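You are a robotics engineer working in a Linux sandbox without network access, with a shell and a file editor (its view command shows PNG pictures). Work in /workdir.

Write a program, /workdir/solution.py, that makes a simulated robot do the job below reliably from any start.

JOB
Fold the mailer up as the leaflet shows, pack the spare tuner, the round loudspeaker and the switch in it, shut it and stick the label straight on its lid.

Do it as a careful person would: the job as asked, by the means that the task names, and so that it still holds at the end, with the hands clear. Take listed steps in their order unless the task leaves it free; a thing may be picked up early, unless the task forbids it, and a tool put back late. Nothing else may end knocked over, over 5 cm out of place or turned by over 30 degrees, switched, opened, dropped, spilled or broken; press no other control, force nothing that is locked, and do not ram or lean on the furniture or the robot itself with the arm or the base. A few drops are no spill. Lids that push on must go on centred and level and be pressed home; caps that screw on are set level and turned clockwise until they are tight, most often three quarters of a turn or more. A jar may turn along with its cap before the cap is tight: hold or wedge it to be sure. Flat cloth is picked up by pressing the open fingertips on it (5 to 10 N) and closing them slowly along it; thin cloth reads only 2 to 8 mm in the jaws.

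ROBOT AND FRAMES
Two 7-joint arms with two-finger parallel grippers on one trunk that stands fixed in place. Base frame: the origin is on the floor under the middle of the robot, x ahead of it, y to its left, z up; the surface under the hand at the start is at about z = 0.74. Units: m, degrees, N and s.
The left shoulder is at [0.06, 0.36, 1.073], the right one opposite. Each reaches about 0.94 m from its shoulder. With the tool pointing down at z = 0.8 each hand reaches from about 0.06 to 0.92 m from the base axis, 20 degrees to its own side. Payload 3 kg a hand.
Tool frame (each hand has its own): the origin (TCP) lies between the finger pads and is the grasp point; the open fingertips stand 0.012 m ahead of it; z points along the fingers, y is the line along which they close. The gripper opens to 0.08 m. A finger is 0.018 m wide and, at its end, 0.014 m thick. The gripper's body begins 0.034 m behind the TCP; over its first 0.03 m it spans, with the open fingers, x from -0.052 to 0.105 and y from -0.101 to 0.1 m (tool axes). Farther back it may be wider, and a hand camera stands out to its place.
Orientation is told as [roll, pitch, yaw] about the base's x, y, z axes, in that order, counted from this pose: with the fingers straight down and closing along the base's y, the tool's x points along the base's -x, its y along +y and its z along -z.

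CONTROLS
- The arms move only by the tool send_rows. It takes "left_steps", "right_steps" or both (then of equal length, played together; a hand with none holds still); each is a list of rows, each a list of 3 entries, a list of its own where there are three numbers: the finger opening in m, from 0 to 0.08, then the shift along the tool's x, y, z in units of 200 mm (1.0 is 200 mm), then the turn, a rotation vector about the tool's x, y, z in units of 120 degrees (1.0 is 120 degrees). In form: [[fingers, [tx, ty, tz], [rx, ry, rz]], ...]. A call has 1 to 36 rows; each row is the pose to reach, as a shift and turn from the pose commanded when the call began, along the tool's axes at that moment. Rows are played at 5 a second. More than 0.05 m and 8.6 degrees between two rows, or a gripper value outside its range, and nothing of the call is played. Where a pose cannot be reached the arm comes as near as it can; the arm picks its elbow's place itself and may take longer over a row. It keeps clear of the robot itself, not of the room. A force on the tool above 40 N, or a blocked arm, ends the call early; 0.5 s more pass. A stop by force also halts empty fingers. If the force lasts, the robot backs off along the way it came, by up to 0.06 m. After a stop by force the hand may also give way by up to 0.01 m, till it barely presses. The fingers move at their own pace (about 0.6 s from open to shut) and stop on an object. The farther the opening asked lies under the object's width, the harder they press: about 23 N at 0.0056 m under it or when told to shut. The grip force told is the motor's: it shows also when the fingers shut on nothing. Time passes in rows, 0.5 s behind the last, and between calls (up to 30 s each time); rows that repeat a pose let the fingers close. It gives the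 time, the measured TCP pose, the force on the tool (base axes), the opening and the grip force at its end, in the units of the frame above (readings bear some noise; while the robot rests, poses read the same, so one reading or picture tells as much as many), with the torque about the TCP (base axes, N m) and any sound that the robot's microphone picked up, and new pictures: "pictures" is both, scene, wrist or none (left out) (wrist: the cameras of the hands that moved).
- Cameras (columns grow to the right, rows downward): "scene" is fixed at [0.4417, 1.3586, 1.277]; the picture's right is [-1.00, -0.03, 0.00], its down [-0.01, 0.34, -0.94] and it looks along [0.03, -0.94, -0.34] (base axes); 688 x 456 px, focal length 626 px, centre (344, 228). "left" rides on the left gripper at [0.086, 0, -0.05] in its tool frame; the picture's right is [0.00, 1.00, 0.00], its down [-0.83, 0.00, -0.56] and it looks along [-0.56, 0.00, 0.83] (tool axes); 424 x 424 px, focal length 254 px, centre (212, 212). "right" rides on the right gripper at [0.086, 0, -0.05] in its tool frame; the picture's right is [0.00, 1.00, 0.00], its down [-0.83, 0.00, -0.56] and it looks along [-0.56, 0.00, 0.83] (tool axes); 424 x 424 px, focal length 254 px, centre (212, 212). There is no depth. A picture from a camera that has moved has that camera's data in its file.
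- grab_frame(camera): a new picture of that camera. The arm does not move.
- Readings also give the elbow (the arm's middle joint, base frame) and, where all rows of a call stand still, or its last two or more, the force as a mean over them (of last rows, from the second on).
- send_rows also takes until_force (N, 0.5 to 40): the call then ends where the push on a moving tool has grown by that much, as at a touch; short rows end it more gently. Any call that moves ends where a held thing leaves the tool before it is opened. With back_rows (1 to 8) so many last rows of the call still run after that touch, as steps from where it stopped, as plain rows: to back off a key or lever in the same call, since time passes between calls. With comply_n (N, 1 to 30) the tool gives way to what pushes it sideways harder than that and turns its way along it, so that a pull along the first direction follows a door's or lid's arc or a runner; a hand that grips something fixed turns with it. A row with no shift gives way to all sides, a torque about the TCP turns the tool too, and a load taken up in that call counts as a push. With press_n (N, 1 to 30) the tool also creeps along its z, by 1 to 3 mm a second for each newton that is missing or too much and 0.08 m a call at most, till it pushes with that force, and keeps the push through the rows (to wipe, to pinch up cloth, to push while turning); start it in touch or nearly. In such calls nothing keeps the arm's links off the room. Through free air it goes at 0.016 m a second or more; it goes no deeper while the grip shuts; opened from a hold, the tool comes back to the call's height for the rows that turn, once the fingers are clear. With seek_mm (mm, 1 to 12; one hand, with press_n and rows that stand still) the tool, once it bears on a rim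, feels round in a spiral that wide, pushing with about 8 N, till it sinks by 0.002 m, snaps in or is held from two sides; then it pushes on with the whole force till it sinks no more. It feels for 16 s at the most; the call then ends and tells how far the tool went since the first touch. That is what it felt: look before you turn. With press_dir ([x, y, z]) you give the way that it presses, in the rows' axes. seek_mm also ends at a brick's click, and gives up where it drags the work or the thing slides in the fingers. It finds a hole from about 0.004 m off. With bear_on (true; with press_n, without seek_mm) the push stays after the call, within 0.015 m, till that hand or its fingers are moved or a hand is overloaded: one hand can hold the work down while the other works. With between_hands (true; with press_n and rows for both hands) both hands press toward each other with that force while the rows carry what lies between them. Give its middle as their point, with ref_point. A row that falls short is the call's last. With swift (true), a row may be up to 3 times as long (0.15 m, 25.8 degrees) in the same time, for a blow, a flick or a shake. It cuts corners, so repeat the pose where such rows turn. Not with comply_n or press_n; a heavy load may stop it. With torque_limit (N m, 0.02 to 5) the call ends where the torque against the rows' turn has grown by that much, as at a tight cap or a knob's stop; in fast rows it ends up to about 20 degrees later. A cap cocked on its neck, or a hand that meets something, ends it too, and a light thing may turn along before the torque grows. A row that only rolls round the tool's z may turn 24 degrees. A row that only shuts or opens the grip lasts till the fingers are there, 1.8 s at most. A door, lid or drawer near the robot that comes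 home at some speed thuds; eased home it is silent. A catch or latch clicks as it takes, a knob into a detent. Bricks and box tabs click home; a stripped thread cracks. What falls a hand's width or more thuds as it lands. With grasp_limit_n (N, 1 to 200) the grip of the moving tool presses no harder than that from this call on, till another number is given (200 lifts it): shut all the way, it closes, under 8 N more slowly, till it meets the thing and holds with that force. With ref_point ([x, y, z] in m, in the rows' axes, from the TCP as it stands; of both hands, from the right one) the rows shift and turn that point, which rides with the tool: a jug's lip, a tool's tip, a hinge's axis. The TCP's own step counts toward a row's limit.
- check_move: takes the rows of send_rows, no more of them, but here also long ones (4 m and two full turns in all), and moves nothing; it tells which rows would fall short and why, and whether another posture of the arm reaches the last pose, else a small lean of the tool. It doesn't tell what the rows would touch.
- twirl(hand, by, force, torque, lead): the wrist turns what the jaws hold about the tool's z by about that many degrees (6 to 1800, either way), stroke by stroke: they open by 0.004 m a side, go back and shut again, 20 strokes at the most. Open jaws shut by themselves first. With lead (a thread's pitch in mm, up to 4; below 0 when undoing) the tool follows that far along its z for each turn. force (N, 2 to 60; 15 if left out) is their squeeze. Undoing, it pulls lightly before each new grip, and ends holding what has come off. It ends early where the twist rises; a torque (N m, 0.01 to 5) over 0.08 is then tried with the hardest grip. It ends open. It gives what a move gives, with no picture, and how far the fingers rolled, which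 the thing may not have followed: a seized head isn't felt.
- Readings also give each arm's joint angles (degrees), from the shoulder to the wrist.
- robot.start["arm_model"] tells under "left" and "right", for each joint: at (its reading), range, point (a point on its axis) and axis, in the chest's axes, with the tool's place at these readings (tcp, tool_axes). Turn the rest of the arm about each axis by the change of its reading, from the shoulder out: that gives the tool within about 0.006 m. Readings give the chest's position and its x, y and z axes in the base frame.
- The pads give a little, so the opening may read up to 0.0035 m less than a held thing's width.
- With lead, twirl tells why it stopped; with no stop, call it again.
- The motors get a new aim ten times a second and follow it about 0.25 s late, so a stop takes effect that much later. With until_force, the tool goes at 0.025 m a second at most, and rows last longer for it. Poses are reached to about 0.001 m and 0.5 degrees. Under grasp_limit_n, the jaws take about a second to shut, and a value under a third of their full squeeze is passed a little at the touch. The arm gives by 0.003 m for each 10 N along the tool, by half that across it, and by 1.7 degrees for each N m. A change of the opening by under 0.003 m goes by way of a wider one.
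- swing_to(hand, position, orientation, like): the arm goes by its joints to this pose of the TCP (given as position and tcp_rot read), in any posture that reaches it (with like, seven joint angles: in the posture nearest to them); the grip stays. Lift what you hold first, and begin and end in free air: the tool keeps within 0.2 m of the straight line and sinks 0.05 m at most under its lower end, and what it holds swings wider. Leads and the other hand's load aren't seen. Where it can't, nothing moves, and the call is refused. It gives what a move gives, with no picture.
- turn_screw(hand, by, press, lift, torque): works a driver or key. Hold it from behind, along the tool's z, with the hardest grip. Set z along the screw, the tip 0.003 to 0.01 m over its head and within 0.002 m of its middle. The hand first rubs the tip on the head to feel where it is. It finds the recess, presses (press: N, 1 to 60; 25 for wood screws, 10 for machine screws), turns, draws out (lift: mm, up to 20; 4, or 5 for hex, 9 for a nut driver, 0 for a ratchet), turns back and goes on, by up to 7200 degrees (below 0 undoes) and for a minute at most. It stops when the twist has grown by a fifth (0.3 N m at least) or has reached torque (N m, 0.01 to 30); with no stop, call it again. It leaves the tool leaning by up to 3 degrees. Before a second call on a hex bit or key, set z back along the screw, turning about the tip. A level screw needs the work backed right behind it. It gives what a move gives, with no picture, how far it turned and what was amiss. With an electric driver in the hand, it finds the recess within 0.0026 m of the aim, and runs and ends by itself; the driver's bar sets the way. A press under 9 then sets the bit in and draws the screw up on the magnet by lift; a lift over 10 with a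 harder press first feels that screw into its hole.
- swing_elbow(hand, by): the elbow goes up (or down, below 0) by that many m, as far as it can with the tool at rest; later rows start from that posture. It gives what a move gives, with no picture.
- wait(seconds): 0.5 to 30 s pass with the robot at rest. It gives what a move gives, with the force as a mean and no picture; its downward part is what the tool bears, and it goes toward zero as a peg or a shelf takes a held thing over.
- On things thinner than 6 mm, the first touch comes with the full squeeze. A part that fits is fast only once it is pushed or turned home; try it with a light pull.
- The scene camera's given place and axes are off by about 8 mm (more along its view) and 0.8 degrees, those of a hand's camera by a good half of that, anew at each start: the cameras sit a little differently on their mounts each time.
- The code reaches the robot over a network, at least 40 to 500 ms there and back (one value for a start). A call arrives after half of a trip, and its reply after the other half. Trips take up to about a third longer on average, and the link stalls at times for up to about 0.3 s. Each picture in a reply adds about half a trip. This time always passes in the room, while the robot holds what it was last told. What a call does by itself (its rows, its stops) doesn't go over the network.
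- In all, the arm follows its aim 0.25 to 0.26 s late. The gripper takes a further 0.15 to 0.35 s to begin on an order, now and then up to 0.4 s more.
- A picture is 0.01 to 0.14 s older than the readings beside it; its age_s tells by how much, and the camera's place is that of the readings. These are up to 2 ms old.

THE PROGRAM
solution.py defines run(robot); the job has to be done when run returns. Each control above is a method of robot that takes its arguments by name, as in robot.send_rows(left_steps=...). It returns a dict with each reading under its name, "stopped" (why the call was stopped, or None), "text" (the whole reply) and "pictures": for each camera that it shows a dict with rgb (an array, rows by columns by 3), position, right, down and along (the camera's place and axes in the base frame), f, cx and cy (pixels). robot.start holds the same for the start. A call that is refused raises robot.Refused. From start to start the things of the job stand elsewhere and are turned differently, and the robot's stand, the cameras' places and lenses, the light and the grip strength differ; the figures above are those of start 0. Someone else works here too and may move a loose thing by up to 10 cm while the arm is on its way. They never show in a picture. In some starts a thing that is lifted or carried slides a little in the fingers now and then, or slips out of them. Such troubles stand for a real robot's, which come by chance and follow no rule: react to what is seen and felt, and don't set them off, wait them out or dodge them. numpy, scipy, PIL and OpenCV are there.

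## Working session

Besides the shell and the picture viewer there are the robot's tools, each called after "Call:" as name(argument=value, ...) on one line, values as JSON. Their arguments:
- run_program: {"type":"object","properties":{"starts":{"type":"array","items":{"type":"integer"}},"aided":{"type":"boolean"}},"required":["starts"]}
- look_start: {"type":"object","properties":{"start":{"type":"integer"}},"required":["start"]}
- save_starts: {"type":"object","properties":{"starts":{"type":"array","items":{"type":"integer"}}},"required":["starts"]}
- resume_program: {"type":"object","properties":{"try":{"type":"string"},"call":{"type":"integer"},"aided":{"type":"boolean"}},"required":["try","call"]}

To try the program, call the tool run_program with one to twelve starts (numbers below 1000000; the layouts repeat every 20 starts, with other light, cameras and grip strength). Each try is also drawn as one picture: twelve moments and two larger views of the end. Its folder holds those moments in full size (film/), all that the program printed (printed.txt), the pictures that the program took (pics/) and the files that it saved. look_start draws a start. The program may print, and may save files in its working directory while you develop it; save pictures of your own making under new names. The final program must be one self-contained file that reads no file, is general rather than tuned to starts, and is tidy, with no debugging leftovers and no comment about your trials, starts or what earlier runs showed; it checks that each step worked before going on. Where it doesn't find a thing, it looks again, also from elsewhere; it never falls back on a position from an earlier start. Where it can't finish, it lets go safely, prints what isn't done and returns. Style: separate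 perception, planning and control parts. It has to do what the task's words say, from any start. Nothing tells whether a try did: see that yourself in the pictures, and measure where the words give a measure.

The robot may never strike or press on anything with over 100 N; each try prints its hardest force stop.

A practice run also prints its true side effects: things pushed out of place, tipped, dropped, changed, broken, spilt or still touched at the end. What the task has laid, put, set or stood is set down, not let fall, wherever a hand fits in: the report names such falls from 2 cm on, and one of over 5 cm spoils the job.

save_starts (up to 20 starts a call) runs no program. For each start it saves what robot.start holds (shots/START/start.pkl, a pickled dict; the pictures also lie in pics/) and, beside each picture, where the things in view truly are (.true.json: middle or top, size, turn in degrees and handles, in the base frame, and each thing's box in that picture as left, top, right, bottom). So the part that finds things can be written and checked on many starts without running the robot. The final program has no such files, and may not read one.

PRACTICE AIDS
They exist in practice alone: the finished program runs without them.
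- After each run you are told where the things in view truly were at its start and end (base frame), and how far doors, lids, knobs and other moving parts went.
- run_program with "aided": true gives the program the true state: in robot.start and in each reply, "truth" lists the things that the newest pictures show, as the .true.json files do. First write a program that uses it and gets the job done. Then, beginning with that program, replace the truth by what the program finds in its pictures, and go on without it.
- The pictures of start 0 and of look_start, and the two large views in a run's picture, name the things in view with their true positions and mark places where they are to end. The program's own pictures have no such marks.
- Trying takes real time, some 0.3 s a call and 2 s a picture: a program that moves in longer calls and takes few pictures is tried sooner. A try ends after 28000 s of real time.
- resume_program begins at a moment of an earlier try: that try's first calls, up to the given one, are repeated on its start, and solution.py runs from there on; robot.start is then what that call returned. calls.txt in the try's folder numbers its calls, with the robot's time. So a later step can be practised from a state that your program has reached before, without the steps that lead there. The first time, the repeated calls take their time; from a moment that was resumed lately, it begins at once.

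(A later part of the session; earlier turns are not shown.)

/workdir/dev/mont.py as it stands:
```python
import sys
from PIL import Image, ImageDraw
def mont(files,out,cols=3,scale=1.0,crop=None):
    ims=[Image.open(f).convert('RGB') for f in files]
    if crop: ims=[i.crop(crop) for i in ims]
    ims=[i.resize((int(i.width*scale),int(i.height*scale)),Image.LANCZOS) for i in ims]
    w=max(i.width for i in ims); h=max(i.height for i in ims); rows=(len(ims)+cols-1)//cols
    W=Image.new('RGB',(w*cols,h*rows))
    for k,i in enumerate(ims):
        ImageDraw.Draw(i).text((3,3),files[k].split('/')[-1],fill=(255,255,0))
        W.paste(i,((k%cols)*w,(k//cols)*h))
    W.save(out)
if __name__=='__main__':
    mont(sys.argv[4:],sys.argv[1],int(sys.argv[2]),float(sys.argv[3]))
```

Call:
run_program(starts=[10,11,12,13,14,15,16,17,18,19], aided=true)

```text
start 10: the program ran to its end; ended at 31 s after 25 calls; force stops 0; side effects: none; picture: runs/061_start10/film.png
truly, at the start (base frame, m): mailer middle [0.482, -0.186, 0.741], turned -10.0 degrees; spare tuner middle [0.616, 0.339, 0.753], turned 98.0 degrees; mailer inside top [0.482, -0.182, 0.743], turned -10.0 degrees; round loudspeaker middle [0.631, 0.26, 0.757], turned 8.0 degrees; switch middle [0.643, 0.181, 0.755], turned 8.0 degrees; label middle [0.456, -0.449, 0.815], turned -75.0 degrees; mailer right front ear middle [0.578, -0.285, 0.741], turned to -0.0 degrees (shut 90.0, open 0.0); mailer right outer wall middle [0.601, -0.208, 0.741], turned to -0.0 degrees (shut 90.0, open 0.0); mailer right wall top middle [0.631, -0.214, 0.741], turned to 0.0 degrees (shut 90.0, open 0.0); mailer front wall middle [0.467, -0.265, 0.741], turned to 0.0 degrees (shut 90.0, open 0.0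); mailer right inner wall middle [0.661, -0.219, 0.741], turned to 0.0 degrees (shut 90.0, open 0.0); label feeder middle [0.504, -0.437, 0.777], turned -75.0 degrees; mailer right back ear middle [0.607, -0.128, 0.741], turned to 0.0 degrees (shut 90.0, open 0.0); mailer back wall middle [0.496, -0.106, 0.741], turned to -0.0 degrees (shut 90.0, open 0.0); order board middle [0.631, 0.26, 0.743], turned 8.0 degrees; mailer left front ear middle [0.356, -0.244, 0.741], turned to -0.0 degrees (shut 90.0, open 0.0)
truly, at the end (base frame, m): mailer middle [0.482, -0.186, 0.741], turned -10.0 degrees; spare tuner middle [0.616, 0.339, 0.753], turned 98.0 degrees; mailer inside top [0.482, -0.182, 0.743], turned -10.0 degrees; round loudspeaker middle [0.631, 0.26, 0.757], turned 8.0 degrees; switch middle [0.643, 0.181, 0.755], turned 8.0 degrees; label middle [0.456, -0.449, 0.815], turned -75.0 degrees; mailer left front ear middle [0.356, -0.244, 0.741], turned to -0.0 degrees (shut 90.0, open 0.0); mailer front wall middle [0.467, -0.265, 0.741], turned to 0.0 degrees (shut 90.0, open 0.0); label feeder middle [0.504, -0.437, 0.777], turned -75.0 degrees; mailer left outer wall middle [0.363, -0.164, 0.741], turned to -0.0 degrees (shut 90.0, open 0.0); mailer left wall top middle [0.332, -0.158, 0.741], turned to -0.0 degrees (shut 90.0, open 0.0); mailer left inner wall middle [0.302, -0.153, 0.741], turned to -0.0 degrees (shut 90.0, open 0.0); mailer right front ear middle [0.578, -0.285, 0.741], turned to -0.0 degrees (shut 90.0, open 0.0); mailer left back ear middle [0.385, -0.087, 0.741], turned to 0.0 degrees (shut 90.0, open 0.0); mailer back wall middle [0.496, -0.106, 0.741], turned to -0.0 degrees (shut 90.0, open 0.0); mailer right outer wall middle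 [0.601, -0.208, 0.741], turned to -0.0 degrees (shut 90.0, open 0.0)
truly, parts that move: mailer right front ear turns from 90 (shut) to 0 (open) degrees: -0 at the start, -0 to -0 on the way, -0 at the end; mailer right outer wall turns from 90 (shut) to 0 (open) degrees: -0 at the start, -0 to -0 on the way, -0 at the end; mailer right wall top turns from 90 (shut) to 0 (open) degrees: 0 at the start, 0 to 0 on the way, 0 at the end; mailer front wall turns from 90 (shut) to 0 (open) degrees: 0 at the start, 0 to 0 on the way, 0 at the end; mailer right inner wall turns from 90 (shut) to 0 (open) degrees: 0 at the start, 0 to 0 on the way, 0 at the end; mailer right back ear turns from 90 (shut) to 0 (open) degrees: 0 at the start, 0 to 0 on the way, 0 at the end; mailer back wall turns from 90 (shut) to 0 (open) degrees: -0 at the start, -0 to -0 on the way, -0 at the end; mailer left front ear turns from 90 (shut) to 0 (open) degrees: -0 at the start, -0 to -0 on the way, -0 at the end

start 11: the program ran to its end; ended at 44 s after 38 calls; force stops 0; side effects: none; picture: runs/061_start11/film.png
truly, at the start (base frame, m): mailer middle [0.476, 0.173, 0.741], turned -80.0 degrees; spare tuner middle [0.786, 0.52, 0.753], turned 16.0 degrees; mailer inside top [0.48, 0.174, 0.743], turned -80.0 degrees; round loudspeaker middle [0.71, 0.493, 0.757], turned -74.0 degrees; switch middle [0.634, 0.469, 0.755], turned -74.0 degrees; label middle [0.557, -0.14, 0.815], turned -122.0 degrees; mailer right wall top middle [0.503, 0.023, 0.741], turned to 0.0 degrees (shut 90.0, open 0.0); mailer right outer wall middle [0.498, 0.054, 0.741], turned to -0.0 degrees (shut 90.0, open 0.0); mailer right inner wall middle [0.508, -0.006, 0.741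], turned to 0.0 degrees (shut 90.0, open 0.0); mailer right back ear middle [0.575, 0.075, 0.741], turned to 0.0 degrees (shut 90.0, open 0.0); mailer left inner wall middle [0.444, 0.352, 0.741], turned to 0.0 degrees (shut 90.0, open 0.0); mailer left wall top middle [0.45, 0.322, 0.741], turned to 0.0 degrees (shut 90.0, open 0.0); mailer right front ear middle [0.418, 0.047, 0.741], turned to -0.0 degrees (shut 90.0, open 0.0); mailer right lid wing middle [0.653, 0.101, 0.741], turned to 0.0 degrees (shut 90.0, open 0.0); mailer left outer wall middle [0.455, 0.292, 0.741], turned to -0.0 degrees (shut 90.0, open 0.0); label feeder middle [0.599, -0.167, 0.777], turned -122.0 degrees
truly, at the end (base frame, m): mailer middle [0.476, 0.173, 0.741], turned -80.0 degrees; spare tuner middle [0.786, 0.52, 0.753], turned 16.0 degrees; mailer inside top [0.48, 0.174, 0.743], turned -80.0 degrees; round loudspeaker middle [0.71, 0.493, 0.757], turned -74.0 degrees; switch middle [0.634, 0.469, 0.755], turned -74.0 degrees; label middle [0.557, -0.14, 0.815], turned -122.0 degrees; mailer left front ear middle [0.378, 0.27, 0.741], turned to -0.0 degrees (shut 90.0, open 0.0); mailer left wall top middle [0.45, 0.322, 0.741], turned to 0.0 degrees (shut 90.0, open 0.0); mailer left outer wall middle [0.455, 0.292, 0.741], turned to -0.0 degrees (shut 90.0, open 0.0); mailer left inner wall middle [0.444, 0.352, 0.741], turned to 0.0 degrees (shut 90.0, open 0.0); mailer left back ear middle [0.535, 0.298, 0.741], turned to 0.0 degrees (shut 90.0, open 0.0); mailer front wall middle [0.397, 0.159, 0.741], turned to 0.0 degrees (shut 90.0, open 0.0); mailer back wall middle [0.556, 0.187, 0.741], turned to -0.0 degrees (shut 90.0, open 0.0); mailer left lid wing middle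 [0.617, 0.301, 0.741], turned to 0.0 degrees (shut 90.0, open 0.0); mailer right outer wall middle [0.498, 0.054, 0.741], turned to -0.0 degrees (shut 90.0, open 0.0); mailer right front ear middle [0.418, 0.047, 0.741], turned to -0.0 degrees (shut 90.0, open 0.0)
truly, parts that move: mailer right wall top turns from 90 (shut) to 0 (open) degrees: 0 at the start, 0 to 0 on the way, 0 at the end; mailer right outer wall turns from 90 (shut) to 0 (open) degrees: -0 at the start, -0 to -0 on the way, -0 at the end; mailer right inner wall turns from 90 (shut) to 0 (open) degrees: 0 at the start, 0 to 0 on the way, 0 at the end; mailer right back ear turns from 90 (shut) to 0 (open) degrees: 0 at the start, 0 to 0 on the way, 0 at the end; mailer left inner wall turns from 90 (shut) to 0 (open) degrees: 0 at the start, 0 to 0 on the way, 0 at the end; mailer left wall top turns from 90 (shut) to 0 (open) degrees: 0 at the start, 0 to 0 on the way, 0 at the end; mailer right front ear turns from 90 (shut) to 0 (open) degrees: -0 at the start, -0 to -0 on the way, -0 at the end; mailer right lid wing turns from 90 (shut) to 0 (open) degrees: 0 at the start, 0 to 0 on the way, 0 at the end

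start 12: the program ran to its end; ended at 66 s after 48 calls; force stops 1, the hardest at 40 N; side effects: none; picture: runs/061_start12/film.png
truly, at the start (base frame, m): mailer middle [0.318, -0.031, 0.741], turned -105.0 degrees; spare tuner middle [0.32, 0.278, 0.753], turned -85.0 degrees; mailer inside top [0.321, -0.032, 0.743], turned -105.0 degrees; round loudspeaker middle [0.308, 0.358, 0.757], turned -175.0 degrees; switch middle [0.299, 0.437, 0.755], turned -175.0 degrees; mailer lid middle [0.472, -0.073, 0.741], turned to -0.0 degrees (shut 90.0, open 0.0); mailer left lid wing middle [0.5, 0.025, 0.741], turned to 0.0 degrees (shut 90.0, open 0.0); mailer tuck flap middle [0.546, -0.093, 0.741], turned to -0.0 degrees (shut 90.0, open 0.0); mailer back wall middle [0.396, -0.053, 0.741], turned to -0.0 degrees (shut 90.0, open 0.0); mailer left back ear middle [0.424, 0.057, 0.741], turned to 0.0 degrees (shut 90.0, open 0.0); mailer right lid wing middle [0.447, -0.172, 0.741], turned to 0.0 degrees (shut 90.0, open 0.0); mailer right back ear middle [0.365, -0.162, 0.741], turned to 0.0 degrees (shut 90.0, open 0.0); mailer leaflet middle [0.735, 0.023, 0.873], turned -82.0 degrees; mailer left outer wall middle [0.349, 0.085, 0.741], turned to -0.0 degrees (shut 90.0, open 0.0); mailer left wall top middle [0.357, 0.115, 0.741], turned to 0.0 degrees (shut 90.0, open 0.0); mailer right outer wall middle [0.286, -0.148, 0.741], turned to -0.0 degrees (shut 90.0, open 0.0)
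truly, at the end (base frame, m): mailer middle [0.319, -0.033, 0.742], turned -105.0 degrees; spare tuner middle [0.32, 0.278, 0.753], turned -85.0 degrees; mailer inside top [0.323, -0.034, 0.743], turned -105.0 degrees; round loudspeaker middle [0.308, 0.358, 0.757], turned -175.0 degrees; switch middle [0.299, 0.437, 0.755], turned -175.0 degrees; label middle [0.33, -0.374, 0.815], turned -106.0 degrees; mailer back wall middle [0.398, -0.054, 0.741], turned to -0.0 degrees (shut 90.0, open 0.0); mailer front wall middle [0.241, -0.012, 0.742], turned to 0.1 degrees (shut 90.0, open 0.0); mailer right outer wall middle [0.288, -0.149, 0.742], turned to 0.0 degrees (shut 90.0, open 0.0); mailer left outer wall middle [0.351, 0.084, 0.742], turned to 0.0 degrees (shut 90.0, open 0.0); mailer right back ear middle [0.367, -0.163, 0.742], turned to 0.0 degrees (shut 90.0, open 0.0); mailer left back ear middle [0.426, 0.056, 0.742], turned to 0.0 degrees (shut 90.0, open 0.0); mailer left front ear middle [0.272, 0.098, 0.742], turned to 0.0 degrees (shut 90.0, open 0.0); mailer right wall top middle [0.28, -0.179, 0.742], turned to -0.0 degrees (shut 90.0, open 0.0); mailer left wall top middle [0.359, 0.114, 0.742], turned to -0.0 degrees (shut 90.0, open 0.0); mailer lid middle [0.474, -0.074, 0.742], turned to 0.0 degrees (shut 90.0, open 0.0)
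truly, parts that move: mailer lid turns from 90 (shut) to 0 (open) degrees: -0 at the start, -0 to -0 on the way, 0 at the end; mailer left lid wing turns from 90 (shut) to 0 (open) degrees: 0 at the start, 0 to 0 on the way, 0 at the end; mailer tuck flap turns from 90 (shut) to 0 (open) degrees: -0 at the start, -0 to -0 on the way, -0 at the end; mailer back wall turns from 90 (shut) to 0 (open) degrees: -0 at the start, -0 to -0 on the way, -0 at the end; mailer left back ear turns from 90 (shut) to 0 (open) degrees: 0 at the start, 0 to 0 on the way, 0 at the end; mailer right lid wing turns from 90 (shut) to 0 (open) degrees: 0 at the start, 0 to 0 on the way, 0 at the end; mailer right back ear turns from 90 (shut) to 0 (open) degrees: 0 at the start, 0 to 0 on the way, 0 at the end; mailer left outer wall turns from 90 (shut) to 0 (open) degrees: -0 at the start, -0 to -0 on the way, 0 at the end

start 13: the program ran to its end; ended at 69 s after 48 calls; force stops 0; side effects: none; picture: runs/061_start13/film.png
truly, at the start (base frame, m): mailer middle [0.425, -0.06, 0.741], turned -32.0 degrees; spare tuner middle [0.539, 0.335, 0.753], turned 172.0 degrees; mailer inside top [0.427, -0.057, 0.743], turned -32.0 degrees; round loudspeaker middle [0.619, 0.328, 0.757], turned 82.0 degrees; switch middle [0.698, 0.318, 0.755], turned 82.0 degrees; label middle [0.48, -0.377, 0.815], turned -61.0 degrees; order board middle [0.619, 0.328, 0.743], turned 82.0 degrees; mailer right outer wall middle [0.528, -0.124, 0.741], turned to -0.0 degrees (shut 90.0, open 0.0); mailer right wall top middle [0.554, -0.14, 0.741], turned to 0.0 degrees (shut 90.0, open 0.0); mailer right front ear middle [0.48, -0.188, 0.741], turned to -0.0 degrees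 (shut 90.0, open 0.0); mailer right inner wall middle [0.58, -0.156, 0.741], turned to 0.0 degrees (shut 90.0, open 0.0); mailer right back ear middle [0.563, -0.052, 0.741], turned to 0.0 degrees (shut 90.0, open 0.0); mailer tuck flap middle [0.549, 0.141, 0.741], turned to -0.0 degrees (shut 90.0, open 0.0); mailer front wall middle [0.383, -0.129, 0.741], turned to 0.0 degrees (shut 90.0, open 0.0); mailer back wall middle [0.468, 0.009, 0.741], turned to -0.0 degrees (shut 90.0, open 0.0); mailer left lid wing middle [0.423, 0.13, 0.741], turned to 0.0 degrees (shut 90.0, open 0.0)
truly, at the end (base frame, m): mailer middle [0.43, -0.053, 0.742], turned -31.0 degrees; spare tuner middle [0.539, 0.335, 0.753], turned 172.0 degrees; mailer inside top [0.432, -0.05, 0.743], turned -31.0 degrees; round loudspeaker middle [0.619, 0.328, 0.757], turned 82.0 degrees; switch middle [0.698, 0.318, 0.755], turned 82.0 degrees; label middle [0.48, -0.377, 0.815], turned -61.0 degrees; mailer back wall middle [0.472, 0.016, 0.741], turned to -0.0 degrees (shut 90.0, open 0.0); mailer front wall middle [0.389, -0.123, 0.742], turned to 0.1 degrees (shut 90.0, open 0.0); mailer left outer wall middle [0.326, 0.008, 0.742], turned to 0.0 degrees (shut 90.0, open 0.0); mailer right outer wall middle [0.535, -0.115, 0.742], turned to 0.0 degrees (shut 90.0, open 0.0); mailer left back ear middle [0.373, 0.073, 0.742], turned to 0.0 degrees (shut 90.0, open 0.0); mailer right back ear middle [0.568, -0.042, 0.742], turned to 0.1 degrees (shut 90.0, open 0.0); mailer left front ear middle [0.292, -0.065, 0.742], turned to 0.0 degrees (shut 90.0, open 0.0); mailer right front ear middle [0.488, -0.18, 0.742], turned to 0.0 degrees (shut 90.0, open 0.0); mailer lid middle [0.512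, 0.085, 0.742], turned to 0.0 degrees (shut 90.0, open 0.0); mailer left wall top middle [0.3, 0.024, 0.742], turned to -0.0 degrees (shut 90.0, open 0.0)
truly, parts that move: mailer right outer wall turns from 90 (shut) to 0 (open) degrees: -0 at the start, -0 to -0 on the way, 0 at the end; mailer right wall top turns from 90 (shut) to 0 (open) degrees: 0 at the start, 0 to 0 on the way, -0 at the end; mailer right front ear turns from 90 (shut) to 0 (open) degrees: -0 at the start, -0 to -0 on the way, 0 at the end; mailer right inner wall turns from 90 (shut) to 0 (open) degrees: 0 at the start, 0 to 0 on the way, 0 at the end; mailer right back ear turns from 90 (shut) to 0 (open) degrees: 0 at the start, 0 to 0.1 on the way, 0.1 at the end; mailer tuck flap turns from 90 (shut) to 0 (open) degrees: -0 at the start, -0 to -0 on the way, -0 at the end; mailer front wall turns from 90 (shut) to 0 (open) degrees: 0 at the start, 0 to 0.1 on the way, 0.1 at the end; mailer back wall turns from 90 (shut) to 0 (open) degrees: -0 at the start, -0 to -0 on the way, -0 at the end

start 14: the program ran to its end; ended at 83 s after 49 calls; force stops 1, the hardest at 40 N; side effects: none; picture: runs/061_start14/film.png
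truly, at the start (base frame, m): mailer middle [0.49, -0.104, 0.741], turned -76.0 degrees; spare tuner middle [0.509, 0.231, 0.753], turned -127.0 degrees; mailer inside top [0.493, -0.103, 0.743], turned -76.0 degrees; round loudspeaker middle [0.553, 0.298, 0.757], turned 143.0 degrees; switch middle [0.6, 0.362, 0.755], turned 143.0 degrees; label middle [0.54, -0.46, 0.815], turned -65.0 degrees; order board middle [0.553, 0.298, 0.743], turned 143.0 degrees; mailer right wall top middle [0.528, -0.251, 0.741], turned to 0.0 degrees (shut 90.0, open 0.0); mailer right outer wall middle [0.52, -0.221, 0.741], turned to -0.0 degrees (shut 90.0, open 0.0); mailer right inner wall middle [0.535, -0.28, 0.741], turned to 0.0 degrees (shut 90.0, open 0.0); mailer right front ear middle [0.441, -0.234, 0.741], turned to -0.0 degrees (shut 90.0, open 0.0); mailer right back ear middle [0.595, -0.194, 0.741], turned to 0.0 degrees (shut 90.0, open 0.0); mailer front wall middle [0.411, -0.124, 0.741], turned to 0.0 degrees (shut 90.0, open 0.0); label feeder middle [0.585, -0.439, 0.777], turned -65.0 degrees; mailer back wall middle [0.568, -0.084, 0.741], turned to -0.0 degrees (shut 90.0, open 0.0); mailer right lid wing middle [0.671, -0.163, 0.741], turned to 0.0 degrees (shut 90.0, open 0.0)
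truly, at the end (base frame, m): mailer middle [0.493, -0.104, 0.742], turned -76.0 degrees; spare tuner middle [0.509, 0.231, 0.753], turned -127.0 degrees; mailer inside top [0.497, -0.103, 0.743], turned -76.0 degrees; round loudspeaker middle [0.553, 0.298, 0.757], turned 143.0 degrees; switch middle [0.6, 0.362, 0.755], turned 143.0 degrees; label middle [0.54, -0.46, 0.815], turned -65.0 degrees; mailer back wall middle [0.571, -0.084, 0.742], turned to 0.0 degrees (shut 90.0, open 0.0); mailer front wall middle [0.415, -0.125, 0.742], turned to 0.1 degrees (shut 90.0, open 0.0); mailer right outer wall middle [0.523, -0.222, 0.742], turned to 0.0 degrees (shut 90.0, open 0.0); mailer left outer wall middle [0.463, 0.013, 0.742], turned to 0.0 degrees (shut 90.0, open 0.0); mailer right back ear middle [0.598, -0.194, 0.742], turned to 0.0 degrees (shut 90.0, open 0.0); mailer left back ear middle [0.542, 0.025, 0.742], turned to 0.0 degrees (shut 90.0, open 0.0); mailer right front ear middle [0.444, -0.234, 0.742], turned to 0.0 degrees (shut 90.0, open 0.0); mailer left front ear middle [0.387, -0.015, 0.742], turned to 0.0 degrees (shut 90.0, open 0.0); mailer right wall top middle [0.531, -0.252, 0.742], turned to -0.0 degrees (shut 90.0, open 0.0); mailer lid middle [0.648, -0.064, 0.742], turned to -0.0 degrees (shut 90.0, open 0.0)
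truly, parts that move: mailer right wall top turns from 90 (shut) to 0 (open) degrees: 0 at the start, 0 to 0 on the way, -0 at the end; mailer right outer wall turns from 90 (shut) to 0 (open) degrees: -0 at the start, -0 to -0 on the way, 0 at the end; mailer right inner wall turns from 90 (shut) to 0 (open) degrees: 0 at the start, 0 to 0 on the way, 0 at the end; mailer right front ear turns from 90 (shut) to 0 (open) degrees: -0 at the start, -0 to -0 on the way, 0 at the end; mailer right back ear turns from 90 (shut) to 0 (open) degrees: 0 at the start, 0 to 0 on the way, 0 at the end; mailer front wall turns from 90 (shut) to 0 (open) degrees: 0 at the start, 0 to 0.1 on the way, 0.1 at the end; mailer back wall turns from 90 (shut) to 0 (open) degrees: -0 at the start, -0 to -0 on the way, 0 at the end; mailer right lid wing turns from 90 (shut) to 0 (open) degrees: 0 at the start, 0 to 0 on the way, 0 at the end

start 15: the program ran to its end; ended at 69 s after 49 calls; force stops 1, the hardest at 40 N; side effects: none; picture: runs/061_start15/film.png
truly, at the start (base frame, m): mailer middle [0.513, 0.024, 0.742], turned 177.0 degrees; spare tuner middle [0.656, 0.347, 0.753], turned -70.0 degrees; mailer inside top [0.512, 0.02, 0.743], turned 177.0 degrees; round loudspeaker middle [0.625, 0.421, 0.757], turned -160.0 degrees; switch middle [0.598, 0.496, 0.755], turned -160.0 degrees; label middle [0.486, -0.401, 0.815], turned -60.0 degrees; mailer back wall middle [0.508, -0.057, 0.742], turned to -0.0 degrees (shut 90.0, open 0.0); mailer lid middle [0.503, -0.136, 0.742], turned to -0.0 degrees (shut 90.0, open 0.0); mailer right back ear middle [0.395, -0.049, 0.742], turned to -0.0 degrees (shut 90.0, open 0.0); mailer right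 lid wing middle [0.402, -0.131, 0.742], turned to 0.0 degrees (shut 90.0, open 0.0); mailer right outer wall middle [0.392, 0.031, 0.742], turned to -0.0 degrees (shut 90.0, open 0.0); mailer left back ear middle [0.621, -0.062, 0.742], turned to 0.0 degrees (shut 90.0, open 0.0); mailer right wall top middle [0.361, 0.033, 0.742], turned to 0.0 degrees (shut 90.0, open 0.0); mailer left lid wing middle [0.605, -0.143, 0.742], turned to 0.0 degrees (shut 90.0, open 0.0); mailer tuck flap middle [0.499, -0.212, 0.742], turned to 0.0 degrees (shut 90.0, open 0.0); mailer front wall middle [0.517, 0.105, 0.742], turned to 0.0 degrees (shut 90.0, open 0.0)
truly, at the end (base frame, m): mailer middle [0.512, 0.022, 0.742], turned 177.0 degrees; spare tuner middle [0.656, 0.347, 0.753], turned -70.0 degrees; mailer inside top [0.512, 0.018, 0.743], turned 177.0 degrees; round loudspeaker middle [0.625, 0.421, 0.757], turned -160.0 degrees; switch middle [0.598, 0.496, 0.755], turned -160.0 degrees; label middle [0.486, -0.401, 0.815], turned -60.0 degrees; mailer back wall middle [0.508, -0.059, 0.742], turned to 0.0 degrees (shut 90.0, open 0.0); mailer front wall middle [0.517, 0.103, 0.742], turned to 0.1 degrees (shut 90.0, open 0.0); mailer right outer wall middle [0.392, 0.029, 0.742], turned to 0.0 degrees (shut 90.0, open 0.0); mailer left outer wall middle [0.633, 0.016, 0.742], turned to 0.0 degrees (shut 90.0, open 0.0); mailer right back ear middle [0.395, -0.051, 0.742], turned to 0.0 degrees (shut 90.0, open 0.0); mailer right front ear middle [0.404, 0.108, 0.742], turned to 0.0 degrees (shut 90.0, open 0.0); mailer left back ear middle [0.621, -0.063, 0.742], turned to 0.0 degrees (shut 90.0, open 0.0); mailer left front ear middle [0.63, 0.096, 0.742], turned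 to 0.0 degrees (shut 90.0, open 0.0); mailer right wall top middle [0.361, 0.031, 0.742], turned to -0.0 degrees (shut 90.0, open 0.0); mailer left wall top middle [0.664, 0.014, 0.742], turned to -0.0 degrees (shut 90.0, open 0.0)
truly, parts that move: mailer back wall turns from 90 (shut) to 0 (open) degrees: -0 at the start, -0 to -0 on the way, 0 at the end; mailer lid turns from 90 (shut) to 0 (open) degrees: -0 at the start, -0 to -0 on the way, -0 at the end; mailer right back ear turns from 90 (shut) to 0 (open) degrees: -0 at the start, -0 to -0 on the way, 0 at the end; mailer right lid wing turns from 90 (shut) to 0 (open) degrees: 0 at the start, 0 to 0 on the way, 0 at the end; mailer right outer wall turns from 90 (shut) to 0 (open) degrees: -0 at the start, -0 to -0 on the way, 0 at the end; mailer left back ear turns from 90 (shut) to 0 (open) degrees: 0 at the start, 0 to 0 on the way, 0 at the end; mailer right wall top turns from 90 (shut) to 0 (open) degrees: 0 at the start, 0 to 0 on the way, -0 at the end; mailer left lid wing turns from 90 (shut) to 0 (open) degrees: 0 at the start, 0 to 0 on the way, 0 at the end

start 16: the program ran to its end; ended at 68 s after 49 calls; force stops 0; side effects: none; picture: runs/061_start16/film.png
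truly, at the start (base frame, m): mailer middle [0.436, -0.097, 0.741], turned -15.0 degrees; spare tuner middle [0.423, 0.311, 0.753], turned -158.0 degrees; mailer inside top [0.437, -0.093, 0.743], turned -15.0 degrees; round loudspeaker middle [0.495, 0.346, 0.757], turned 112.0 degrees; switch middle [0.569, 0.377, 0.755], turned 112.0 degrees; label middle [0.436, -0.42, 0.815], turned -99.0 degrees; mailer right outer wall middle [0.553, -0.127, 0.741], turned to -0.0 degrees (shut 90.0, open 0.0); mailer right wall top middle [0.583, -0.135, 0.741], turned to 0.0 degrees (shut 90.0, open 0.0); mailer right front ear middle [0.525, -0.203, 0.741], turned to -0.0 degrees (shut 90.0, open 0.0); mailer right inner wall middle [0.612, -0.143, 0.741], turned to 0.0 degrees (shut 90.0, open 0.0); mailer right back ear middle [0.566, -0.048, 0.741], turned to 0.0 degrees (shut 90.0, open 0.0); mailer front wall middle [0.415, -0.175, 0.741], turned to 0.0 degrees (shut 90.0, open 0.0); mailer back wall middle [0.456, -0.018, 0.741], turned to -0.0 degrees (shut 90.0, open 0.0); order board middle [0.495, 0.346, 0.743], turned 112.0 degrees; mailer right lid wing middle [0.575, 0.033, 0.741], turned to 0.0 degrees (shut 90.0, open 0.0); mailer tuck flap middle [0.496, 0.132, 0.741], turned to -0.0 degrees (shut 90.0, open 0.0)
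truly, at the end (base frame, m): mailer middle [0.438, -0.092, 0.742], turned -14.0 degrees; spare tuner middle [0.423, 0.311, 0.753], turned -158.0 degrees; mailer inside top [0.439, -0.088, 0.743], turned -14.0 degrees; round loudspeaker middle [0.495, 0.346, 0.757], turned 112.0 degrees; switch middle [0.569, 0.377, 0.755], turned 112.0 degrees; label middle [0.436, -0.42, 0.815], turned -99.0 degrees; mailer back wall middle [0.458, -0.013, 0.742], turned to 0.0 degrees (shut 90.0, open 0.0); mailer front wall middle [0.419, -0.17, 0.742], turned to 0.1 degrees (shut 90.0, open 0.0); mailer left outer wall middle [0.321, -0.062, 0.742], turned to 0.0 degrees (shut 90.0, open 0.0); mailer right outer wall middle [0.556, -0.121, 0.742], turned to 0.0 degrees (shut 90.0, open 0.0); mailer left back ear middle [0.347, 0.013, 0.742], turned to 0.0 degrees (shut 90.0, open 0.0); mailer right back ear middle [0.567, -0.041, 0.742], turned to 0.0 degrees (shut 90.0, open 0.0); mailer left front ear middle [0.309, -0.142, 0.742], turned to 0.0 degrees (shut 90.0, open 0.0); mailer lid middle [0.477, 0.064, 0.742], turned to -0.0 degrees (shut 90.0, open 0.0); mailer right front ear middle [0.529, -0.196, 0.742], turned to 0.0 degrees (shut 90.0, open 0.0); mailer left wall top middle [0.291, -0.055, 0.742], turned to -0.0 degrees (shut 90.0, open 0.0)
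truly, parts that move: mailer right outer wall turns from 90 (shut) to 0 (open) degrees: -0 at the start, -0 to -0 on the way, 0 at the end; mailer right wall top turns from 90 (shut) to 0 (open) degrees: 0 at the start, 0 to 0 on the way, -0 at the end; mailer right front ear turns from 90 (shut) to 0 (open) degrees: -0 at the start, -0 to -0 on the way, 0 at the end; mailer right inner wall turns from 90 (shut) to 0 (open) degrees: 0 at the start, 0 to 0 on the way, 0 at the end; mailer right back ear turns from 90 (shut) to 0 (open) degrees: 0 at the start, 0 to 0 on the way, 0 at the end; mailer front wall turns from 90 (shut) to 0 (open) degrees: 0 at the start, 0 to 0.1 on the way, 0.1 at the end; mailer back wall turns from 90 (shut) to 0 (open) degrees: -0 at the start, -0 to -0 on the way, 0 at the end; mailer right lid wing turns from 90 (shut) to 0 (open) degrees: 0 at the start, 0 to 0 on the way, 0 at the end

start 17: the program ran to its end; ended at 73 s after 48 calls; force stops 0; side effects: none; picture: runs/061_start17/film.png
truly, at the start (base frame, m): mailer middle [0.504, -0.006, 0.741], turned 58.0 degrees; spare tuner middle [0.444, 0.332, 0.753], turned -115.0 degrees; mailer inside top [0.5, -0.004, 0.743], turned 58.0 degrees; round loudspeaker middle [0.474, 0.406, 0.757], turned 155.0 degrees; switch middle [0.508, 0.479, 0.755], turned 155.0 degrees; label middle [0.366, -0.391, 0.815], turned -97.0 degrees; mailer leaflet middle [0.769, -0.082, 0.873], turned -102.0 degrees; mailer left front ear middle [0.511, -0.144, 0.741], turned to -0.0 degrees (shut 90.0, open 0.0); mailer front wall middle [0.572, -0.049, 0.741], turned to 0.0 degrees (shut 90.0, open 0.0); order board middle [0.474, 0.406, 0.743], turned 155.0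 degrees; mailer left outer wall middle [0.439, -0.108, 0.741], turned to -0.0 degrees (shut 90.0, open 0.0); mailer left wall top middle [0.423, -0.135, 0.741], turned to 0.0 degrees (shut 90.0, open 0.0); mailer left inner wall middle [0.406, -0.16, 0.741], turned to 0.0 degrees (shut 90.0, open 0.0); mailer right front ear middle [0.631, 0.047, 0.741], turned to -0.0 degrees (shut 90.0, open 0.0); mailer left back ear middle [0.376, -0.059, 0.741], turned to 0.0 degrees (shut 90.0, open 0.0); mailer back wall middle [0.435, 0.037, 0.741], turned to -0.0 degrees (shut 90.0, open 0.0)
truly, at the end (base frame, m): mailer middle [0.498, -0.003, 0.741], turned 59.0 degrees; spare tuner middle [0.444, 0.332, 0.753], turned -115.0 degrees; mailer inside top [0.494, -0.001, 0.743], turned 59.0 degrees; round loudspeaker middle [0.474, 0.406, 0.757], turned 155.0 degrees; switch middle [0.508, 0.479, 0.755], turned 155.0 degrees; label middle [0.366, -0.391, 0.815], turned -97.0 degrees; mailer back wall middle [0.428, 0.038, 0.741], turned to 0.0 degrees (shut 90.0, open 0.0); mailer front wall middle [0.567, -0.045, 0.742], turned to 0.1 degrees (shut 90.0, open 0.0); mailer right outer wall middle [0.56, 0.1, 0.742], turned to 0.0 degrees (shut 90.0, open 0.0); mailer left outer wall middle [0.435, -0.107, 0.742], turned to 0.0 degrees (shut 90.0, open 0.0); mailer right back ear middle [0.488, 0.135, 0.742], turned to 0.0 degrees (shut 90.0, open 0.0); mailer left back ear middle [0.371, -0.059, 0.742], turned to 0.0 degrees (shut 90.0, open 0.0); mailer lid middle [0.36, 0.079, 0.742], turned to 0.0 degrees (shut 90.0, open 0.0); mailer right front ear middle [0.625, 0.052, 0.742], turned to 0.0 degrees (shut 90.0, open 0.0); mailer left front ear middle [0.508, -0.142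, 0.742], turned to 0.0 degrees (shut 90.0, open 0.0); mailer right wall top middle [0.576, 0.127, 0.742], turned to -0.0 degrees (shut 90.0, open 0.0)
truly, parts that move: mailer left front ear turns from 90 (shut) to 0 (open) degrees: -0 at the start, -0 to -0 on the way, 0 at the end; mailer front wall turns from 90 (shut) to 0 (open) degrees: 0 at the start, 0 to 0.1 on the way, 0.1 at the end; mailer left outer wall turns from 90 (shut) to 0 (open) degrees: -0 at the start, -0 to -0 on the way, 0 at the end; mailer left wall top turns from 90 (shut) to 0 (open) degrees: 0 at the start, 0 to 0 on the way, -0 at the end; mailer left inner wall turns from 90 (shut) to 0 (open) degrees: 0 at the start, 0 to 0 on the way, 0 at the end; mailer right front ear turns from 90 (shut) to 0 (open) degrees: -0 at the start, -0 to -0 on the way, 0 at the end; mailer left back ear turns from 90 (shut) to 0 (open) degrees: 0 at the start, 0 to 0 on the way, 0 at the end; mailer back wall turns from 90 (shut) to 0 (open) degrees: -0 at the start, -0 to -0 on the way, 0 at the end

start 18: the program ran to its end; ended at 73 s after 48 calls; force stops 1, the hardest at 40 N; side effects: none; picture: runs/061_start18/film.png
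truly, at the start (base frame, m): mailer middle [0.438, 0.041, 0.741], turned -98.0 degrees; spare tuner middle [0.67, 0.503, 0.753], turned 65.0 degrees; mailer inside top [0.442, 0.041, 0.743], turned -98.0 degrees; round loudspeaker middle [0.641, 0.428, 0.757], turned -25.0 degrees; switch middle [0.608, 0.355, 0.755], turned -25.0 degrees; label middle [0.537, -0.276, 0.815], turned -89.0 degrees; mailer right back ear middle [0.501, -0.082, 0.741], turned to 0.0 degrees (shut 90.0, open 0.0); mailer right lid wing middle [0.584, -0.082, 0.741], turned to 0.0 degrees (shut 90.0, open 0.0); mailer right outer wall middle [0.422, -0.078, 0.741], turned to -0.0 degrees (shut 90.0, open 0.0); mailer right wall top middle [0.417, -0.109, 0.741], turned to 0.0 degrees (shut 90.0, open 0.0); mailer right inner wall middle [0.413, -0.139, 0.741], turned to 0.0 degrees (shut 90.0, open 0.0); mailer back wall middle [0.519, 0.03, 0.741], turned to -0.0 degrees (shut 90.0, open 0.0); mailer lid middle [0.597, 0.019, 0.741], turned to -0.0 degrees (shut 90.0, open 0.0); label feeder middle [0.587, -0.276, 0.777], turned -89.0 degrees; mailer right front ear middle [0.344, -0.06, 0.741], turned to -0.0 degrees (shut 90.0, open 0.0); mailer left inner wall middle [0.463, 0.222, 0.741], turned to 0.0 degrees (shut 90.0, open 0.0)
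truly, at the end (base frame, m): mailer middle [0.439, 0.041, 0.741], turned -98.0 degrees; spare tuner middle [0.67, 0.503, 0.753], turned 65.0 degrees; mailer inside top [0.443, 0.04, 0.743], turned -98.0 degrees; round loudspeaker middle [0.641, 0.428, 0.757], turned -25.0 degrees; switch middle [0.608, 0.355, 0.755], turned -25.0 degrees; label middle [0.537, -0.276, 0.815], turned -89.0 degrees; mailer back wall middle [0.52, 0.03, 0.742], turned to 0.0 degrees (shut 90.0, open 0.0); mailer front wall middle [0.359, 0.052, 0.742], turned to 0.1 degrees (shut 90.0, open 0.0); mailer right outer wall middle [0.423, -0.079, 0.742], turned to 0.0 degrees (shut 90.0, open 0.0); mailer left outer wall middle [0.456, 0.161, 0.742], turned to 0.0 degrees (shut 90.0, open 0.0); mailer right back ear middle [0.503, -0.082, 0.742], turned to 0.0 degrees (shut 90.0, open 0.0); mailer right front ear middle [0.345, -0.061, 0.742], turned to 0.0 degrees (shut 90.0, open 0.0); mailer left back ear middle [0.534, 0.142, 0.742], turned to 0.0 degrees (shut 90.0, open 0.0); mailer left front ear middle [0.376, 0.164, 0.742], turned to 0.0 degrees (shut 90.0, open 0.0); mailer right wall top middle [0.418, -0.11, 0.742], turned to -0.0 degrees (shut 90.0, open 0.0); mailer lid middle [0.598, 0.019, 0.742], turned to -0.0 degrees (shut 90.0, open 0.0)
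truly, parts that move: mailer right back ear turns from 90 (shut) to 0 (open) degrees: 0 at the start, 0 to 0 on the way, 0 at the end; mailer right lid wing turns from 90 (shut) to 0 (open) degrees: 0 at the start, 0 to 0 on the way, 0 at the end; mailer right outer wall turns from 90 (shut) to 0 (open) degrees: -0 at the start, -0 to -0 on the way, 0 at the end; mailer right wall top turns from 90 (shut) to 0 (open) degrees: 0 at the start, 0 to 0 on the way, -0 at the end; mailer right inner wall turns from 90 (shut) to 0 (open) degrees: 0 at the start, 0 to 0 on the way, 0 at the end; mailer back wall turns from 90 (shut) to 0 (open) degrees: -0 at the start, -0 to -0 on the way, 0 at the end; mailer lid turns from 90 (shut) to 0 (open) degrees: -0 at the start, -0 to -0 on the way, -0 at the end; mailer right front ear turns from 90 (shut) to 0 (open) degrees: -0 at the start, -0 to -0 on the way, 0 at the end

start 19: the program ran to its end; ended at 66 s after 48 calls; force stops 1, the hardest at 40 N; side effects: none; picture: runs/061_start19/film.png
truly, at the start (base frame, m): mailer middle [0.451, -0.002, 0.741], turned -99.0 degrees; spare tuner middle [0.591, 0.322, 0.753], turned -76.0 degrees; mailer inside top [0.455, -0.002, 0.743], turned -99.0 degrees; round loudspeaker middle [0.567, 0.399, 0.757], turned -166.0 degrees; switch middle [0.547, 0.476, 0.755], turned -166.0 degrees; label middle [0.42, -0.33, 0.815], turned -113.0 degrees; mailer left inner wall middle [0.48, 0.178, 0.741], turned to 0.0 degrees (shut 90.0, open 0.0); order board middle [0.567, 0.399, 0.743], turned -166.0 degrees; mailer front wall middle [0.371, 0.012, 0.741], turned to 0.0 degrees (shut 90.0, open 0.0); mailer right front ear middle [0.354, -0.1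, 0.741], turned to -0.0 degrees (shut 90.0, open 0.0); mailer right outer wall middle [0.431, -0.121, 0.741], turned to -0.0 degrees (shut 90.0, open 0.0); mailer right wall top middle [0.426, -0.151, 0.741], turned to 0.0 degrees (shut 90.0, open 0.0); mailer left wall top middle [0.476, 0.148, 0.741], turned to 0.0 degrees (shut 90.0, open 0.0); mailer left front ear middle [0.391, 0.123, 0.741], turned to -0.0 degrees (shut 90.0, open 0.0); mailer right back ear middle [0.511, -0.126, 0.741], turned to 0.0 degrees (shut 90.0, open 0.0); mailer back wall middle [0.531, -0.015, 0.741], turned to -0.0 degrees (shut 90.0, open 0.0)
truly, at the end (base frame, m): mailer middle [0.454, -0.003, 0.742], turned -99.0 degrees; spare tuner middle [0.591, 0.322, 0.753], turned -76.0 degrees; mailer inside top [0.458, -0.004, 0.743], turned -99.0 degrees; round loudspeaker middle [0.567, 0.399, 0.757], turned -166.0 degrees; switch middle [0.547, 0.476, 0.755], turned -166.0 degrees; label middle [0.42, -0.33, 0.815], turned -113.0 degrees; mailer back wall middle [0.534, -0.016, 0.741], turned to -0.0 degrees (shut 90.0, open 0.0); mailer front wall middle [0.374, 0.01, 0.742], turned to 0.1 degrees (shut 90.0, open 0.0); mailer right outer wall middle [0.435, -0.122, 0.742], turned to 0.1 degrees (shut 90.0, open 0.0); mailer left outer wall middle [0.473, 0.116, 0.742], turned to 0.1 degrees (shut 90.0, open 0.0); mailer right back ear middle [0.515, -0.128, 0.742], turned to 0.1 degrees (shut 90.0, open 0.0); mailer left back ear middle [0.551, 0.096, 0.742], turned to 0.0 degrees (shut 90.0, open 0.0); mailer right front ear middle [0.357, -0.102, 0.742], turned to 0.0 degrees (shut 90.0, open 0.0); mailer left front ear middle [0.393, 0.122, 0.742], turned to 0.0 degrees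 (shut 90.0, open 0.0); mailer right wall top middle [0.43, -0.153, 0.742], turned to 0.0 degrees (shut 90.0, open 0.0); mailer lid middle [0.612, -0.029, 0.742], turned to 0.1 degrees (shut 90.0, open 0.0)
truly, parts that move: mailer left inner wall turns from 90 (shut) to 0 (open) degrees: 0 at the start, 0 to 0 on the way, 0 at the end; mailer front wall turns from 90 (shut) to 0 (open) degrees: 0 at the start, 0 to 0.1 on the way, 0.1 at the end; mailer right front ear turns from 90 (shut) to 0 (open) degrees: -0 at the start, -0 to -0 on the way, 0 at the end; mailer right outer wall turns from 90 (shut) to 0 (open) degrees: -0 at the start, -0 to 0.1 on the way, 0.1 at the end; mailer right wall top turns from 90 (shut) to 0 (open) degrees: 0 at the start, 0 to 0 on the way, 0 at the end; mailer left wall top turns from 90 (shut) to 0 (open) degrees: 0 at the start, 0 to 0 on the way, -0 at the end; mailer left front ear turns from 90 (shut) to 0 (open) degrees: -0 at the start, -0 to -0 on the way, 0 at the end; mailer right back ear turns from 90 (shut) to 0 (open) degrees: 0 at the start, 0 to 0.1 on the way, 0.1 at the end
```

```bash
cd /workdir; for s in 10 11 12 13 14 15 16 17 18 19; do echo "$s: $(grep -v 'sight.* 1 \|dragged\|posture' runs/061_start$s/log.txt | cut -c1-110 | tr '\n' '|')"; done
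```

```text
10:    split left|   split left|TROUBLE the left arm finds no way|
11:    sight right (180, -18, 0) 2 0.7|   sight right (0, -22, 0) 2 1.0|   split right|   split right|TROUBLE the right arm finds no way|
12: wall -688.0 err [0.3 1.1] -0.13 [97.7 97.1 97.2 97.7 97.5 97.1]|[43] pressed l:[-0.5 -0.  15.2] F[-2.1 -1.   9.1] g80.3 | d(-0.2,-1.0,0.2) z-0 t0 |  # 44 stopped in row 2 (left hand): the force on the tool passed its limit at 40 N (the readings are from aft|[45] slid l:[  0.7 -16.   15.2] F[0.4 0.7 1.1] g80.3 | d(0.3,-18.9,0.2) z0 t0 |[47] slid l:[  0.2 -15.5  15.7] F[ 0.   0.  -0.4] g80.3 | d(-3.4,-18.7,-11.7) z0 t0 |
13: wall -688.0 err [-0.3  0.7] -0.05 [97.2 95.6 97.7 56.4 77.1 60.5]|[43] pressed l:[ 0.4 -0.8 15.4] F[-1.7  0.7  9.1] g79.8 | d(0.8,-0.8,-0.0) z-0 t0 |[45] slid l:[ 0.8 -1.8 15.1] F[-1.9 -1.9 10.4] g79.3 | d(1.8,-12.0,-0.0) z-0 t0 |[47] slid l:[ 1.6 -0.7 15.3] F[ 1.9 -0.2  7.7] g79.9 | d(-0.9,-11.9,-11.0) z-0 t0 |
14: wall -736.0 err [0.6 0.8] 0.31 [98.1 98.  98.  98.1 97.9 98. ]|[44] pressed l:[ 1.   0.2 15.3] F[0.1 0.2 6.3] g80.3 | d(-0.0,-0.6,-0.3) z-0 t0 |  # 45 stopped in row 2 (left hand): the force on the tool passed its limit at 40 N (the readings are from aft|[46] slid l:[  0.9 -11.9  15.3] F[-0.9 -0.2 -0.4] g80.3 | d(0.6,-18.0,-0.2) z0 t0 |[48] slid l:[  1.3 -11.1  15.4] F[ 0.  -0.6  0. ] g80.3 | d(-3.2,-17.7,-12.2) z0 t0 |
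15: wall -640.0 err [ 0.2 -0.3] -0.18 [96.8 98.1 98.1 97.9 97.8 98. ]|[44] pressed l:[-0.2  1.4 15.2] F[ 1.3 -0.7  8.9] g79.9 | d(-0.3,0.3,0.2) z-0 t0 |  # 45 stopped in row 2 (left hand): the force on the tool passed its limit at 40 N (the readings are from aft|[46] slid l:[  0.  -14.4  15.3] F[-0.1  0.2  0.2] g79.8 | d(-0.3,-18.2,0.3) z0 t0 |[48] slid l:[ -0.8 -14.7  15.3] F[-0.4  0.7  1.1] g79.9 | d(-3.9,-17.8,-11.7) z0 t0 |
16: wall -676.0 err [0.8 0.5] 0.27 [97.9 97.4 97.7 96.7 96.9 96.6]|[44] pressed l:[-1.2 -0.7 15.4] F[-2.5  2.2  7.2] g80.0 | d(-0.6,-0.3,-0.5) z-0 t0 |[46] slid l:[-0.2 -2.6 15.3] F[-0.7 -3.9  7.5] g79.8 | d(0.1,-14.1,-0.5) z-0 t0 |[48] slid l:[ 0.7 -0.4 15.3] F[0.3 1.6 6.7] g79.9 | d(-2.7,-14.5,-11.7) z-0 t0 |
17: wall -676.0 err [-0.5  0.3] 0.44 [98.  97.3 98.1 98.  98.  98.1]|[43] pressed l:[ 0.2 -0.5 15.3] F[0.9 3.6 8.9] g80.0 | d(0.4,-0.5,-0.5) z-0 t0 |[45] slid l:[-0.3 -2.1 15.2] F[-0.5 -3.4  7.2] g79.5 | d(0.2,-14.6,-0.5) z-0 t0 |[47] slid l:[ 0.2 -1.  15.5] F[ 2.3  0.2 10.7] g79.7 | d(-3.4,-14.0,-11.4) z-0 t0 |
18: wall -624.0 err [ 1.6 -0.3] 0.7 [94.6 97.4 94.6 95.  95.  93. ]|[43] pressed l:[ 0.3 -0.1 15.2] F[-2.6 -1.6  8.3] g80.2 | d(-1.5,0.2,-0.6) z-0 t0 |  # 44 stopped in row 2 (left hand): the force on the tool passed its limit at 40 N (the readings are from aft|[45] slid l:[  0.8 -17.   15.3] F[-0.4 -1.1  0.4] g80.2 | d(-1.1,-18.6,-0.7) z-0 t0 |[47] slid l:[  1.5 -17.   15.3] F[ 0.5 -1.  -0.6] g80.2 | d(-5.0,-18.0,-12.7) z-0 t0 |
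19: wall -632.0 err [-0.8  0.2] 0.2 [97.7 97.5 97.4 97.7 97.9 97.9]|[43] pressed l:[ 0.8  0.1 15.4] F[0.1 0.6 7.4] g80.1 | d(0.6,0.1,-0.1) z-0 t0 |  # 44 stopped in row 2 (left hand): the force on the tool passed its limit at 40 N (the readings are from aft|[45] slid l:[ 0.9 -8.4 15.3] F[-0.2 -0.4  0.4] g80.1 | d(1.1,-16.7,-0.0) z0 t0 |[47] slid l:[ 0.  -7.6 15.4] F[-0.2 -0.3  0.5] g80.1 | d(-2.2,-16.6,-12.0) z-0 t0 |
```

```bash
cd /workdir; tail -12 runs/061_start10/calls.txt | cut -c1-250; tail -8 runs/061_start11/calls.txt | cut -c1-250; cat runs/061_start10/printed.txt | head; cat runs/061_start10/log.txt; grep -h "Refused\|refused" -r runs/*/log.txt | cut -c1-250 | sort | uniq -c | sort -rn | head -5; python dev/mont.py view/m.png 2 1.0 $(ls runs/061_start10/film/* | tail -1) $(ls runs/061_start11/film/* | tail -1)
```

```text
11 14.3 s swing_to
12 15.4 s send_rows
13 18.2 s swing_to
14 19.4 s wait
15 19.7 s grab_frame
16 20.8 s send_rows
17 23.8 s swing_to
18 25.0 s wait
19 25.2 s grab_frame
20 26.4 s send_rows
21 28.7 s swing_to
22 30.4 s swing_to
28 34.4 s grab_frame
29 35.2 s send_rows
30 37.7 s swing_to
31 38.7 s wait
32 38.8 s grab_frame
33 39.7 s send_rows
34 42.2 s swing_to
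35 43.5 s swing_to
   sight left (180, -10, 0) 1 0.0
   sight right (180, -10, 20) 1 0.3
   sight left (180, -18, 0) 1 1.0
   sight left (90, -8, 0) 1 0.7
   sight left (0, -22, 0) 1 1.1
   split left
   split left
TROUBLE the left arm finds no way
```

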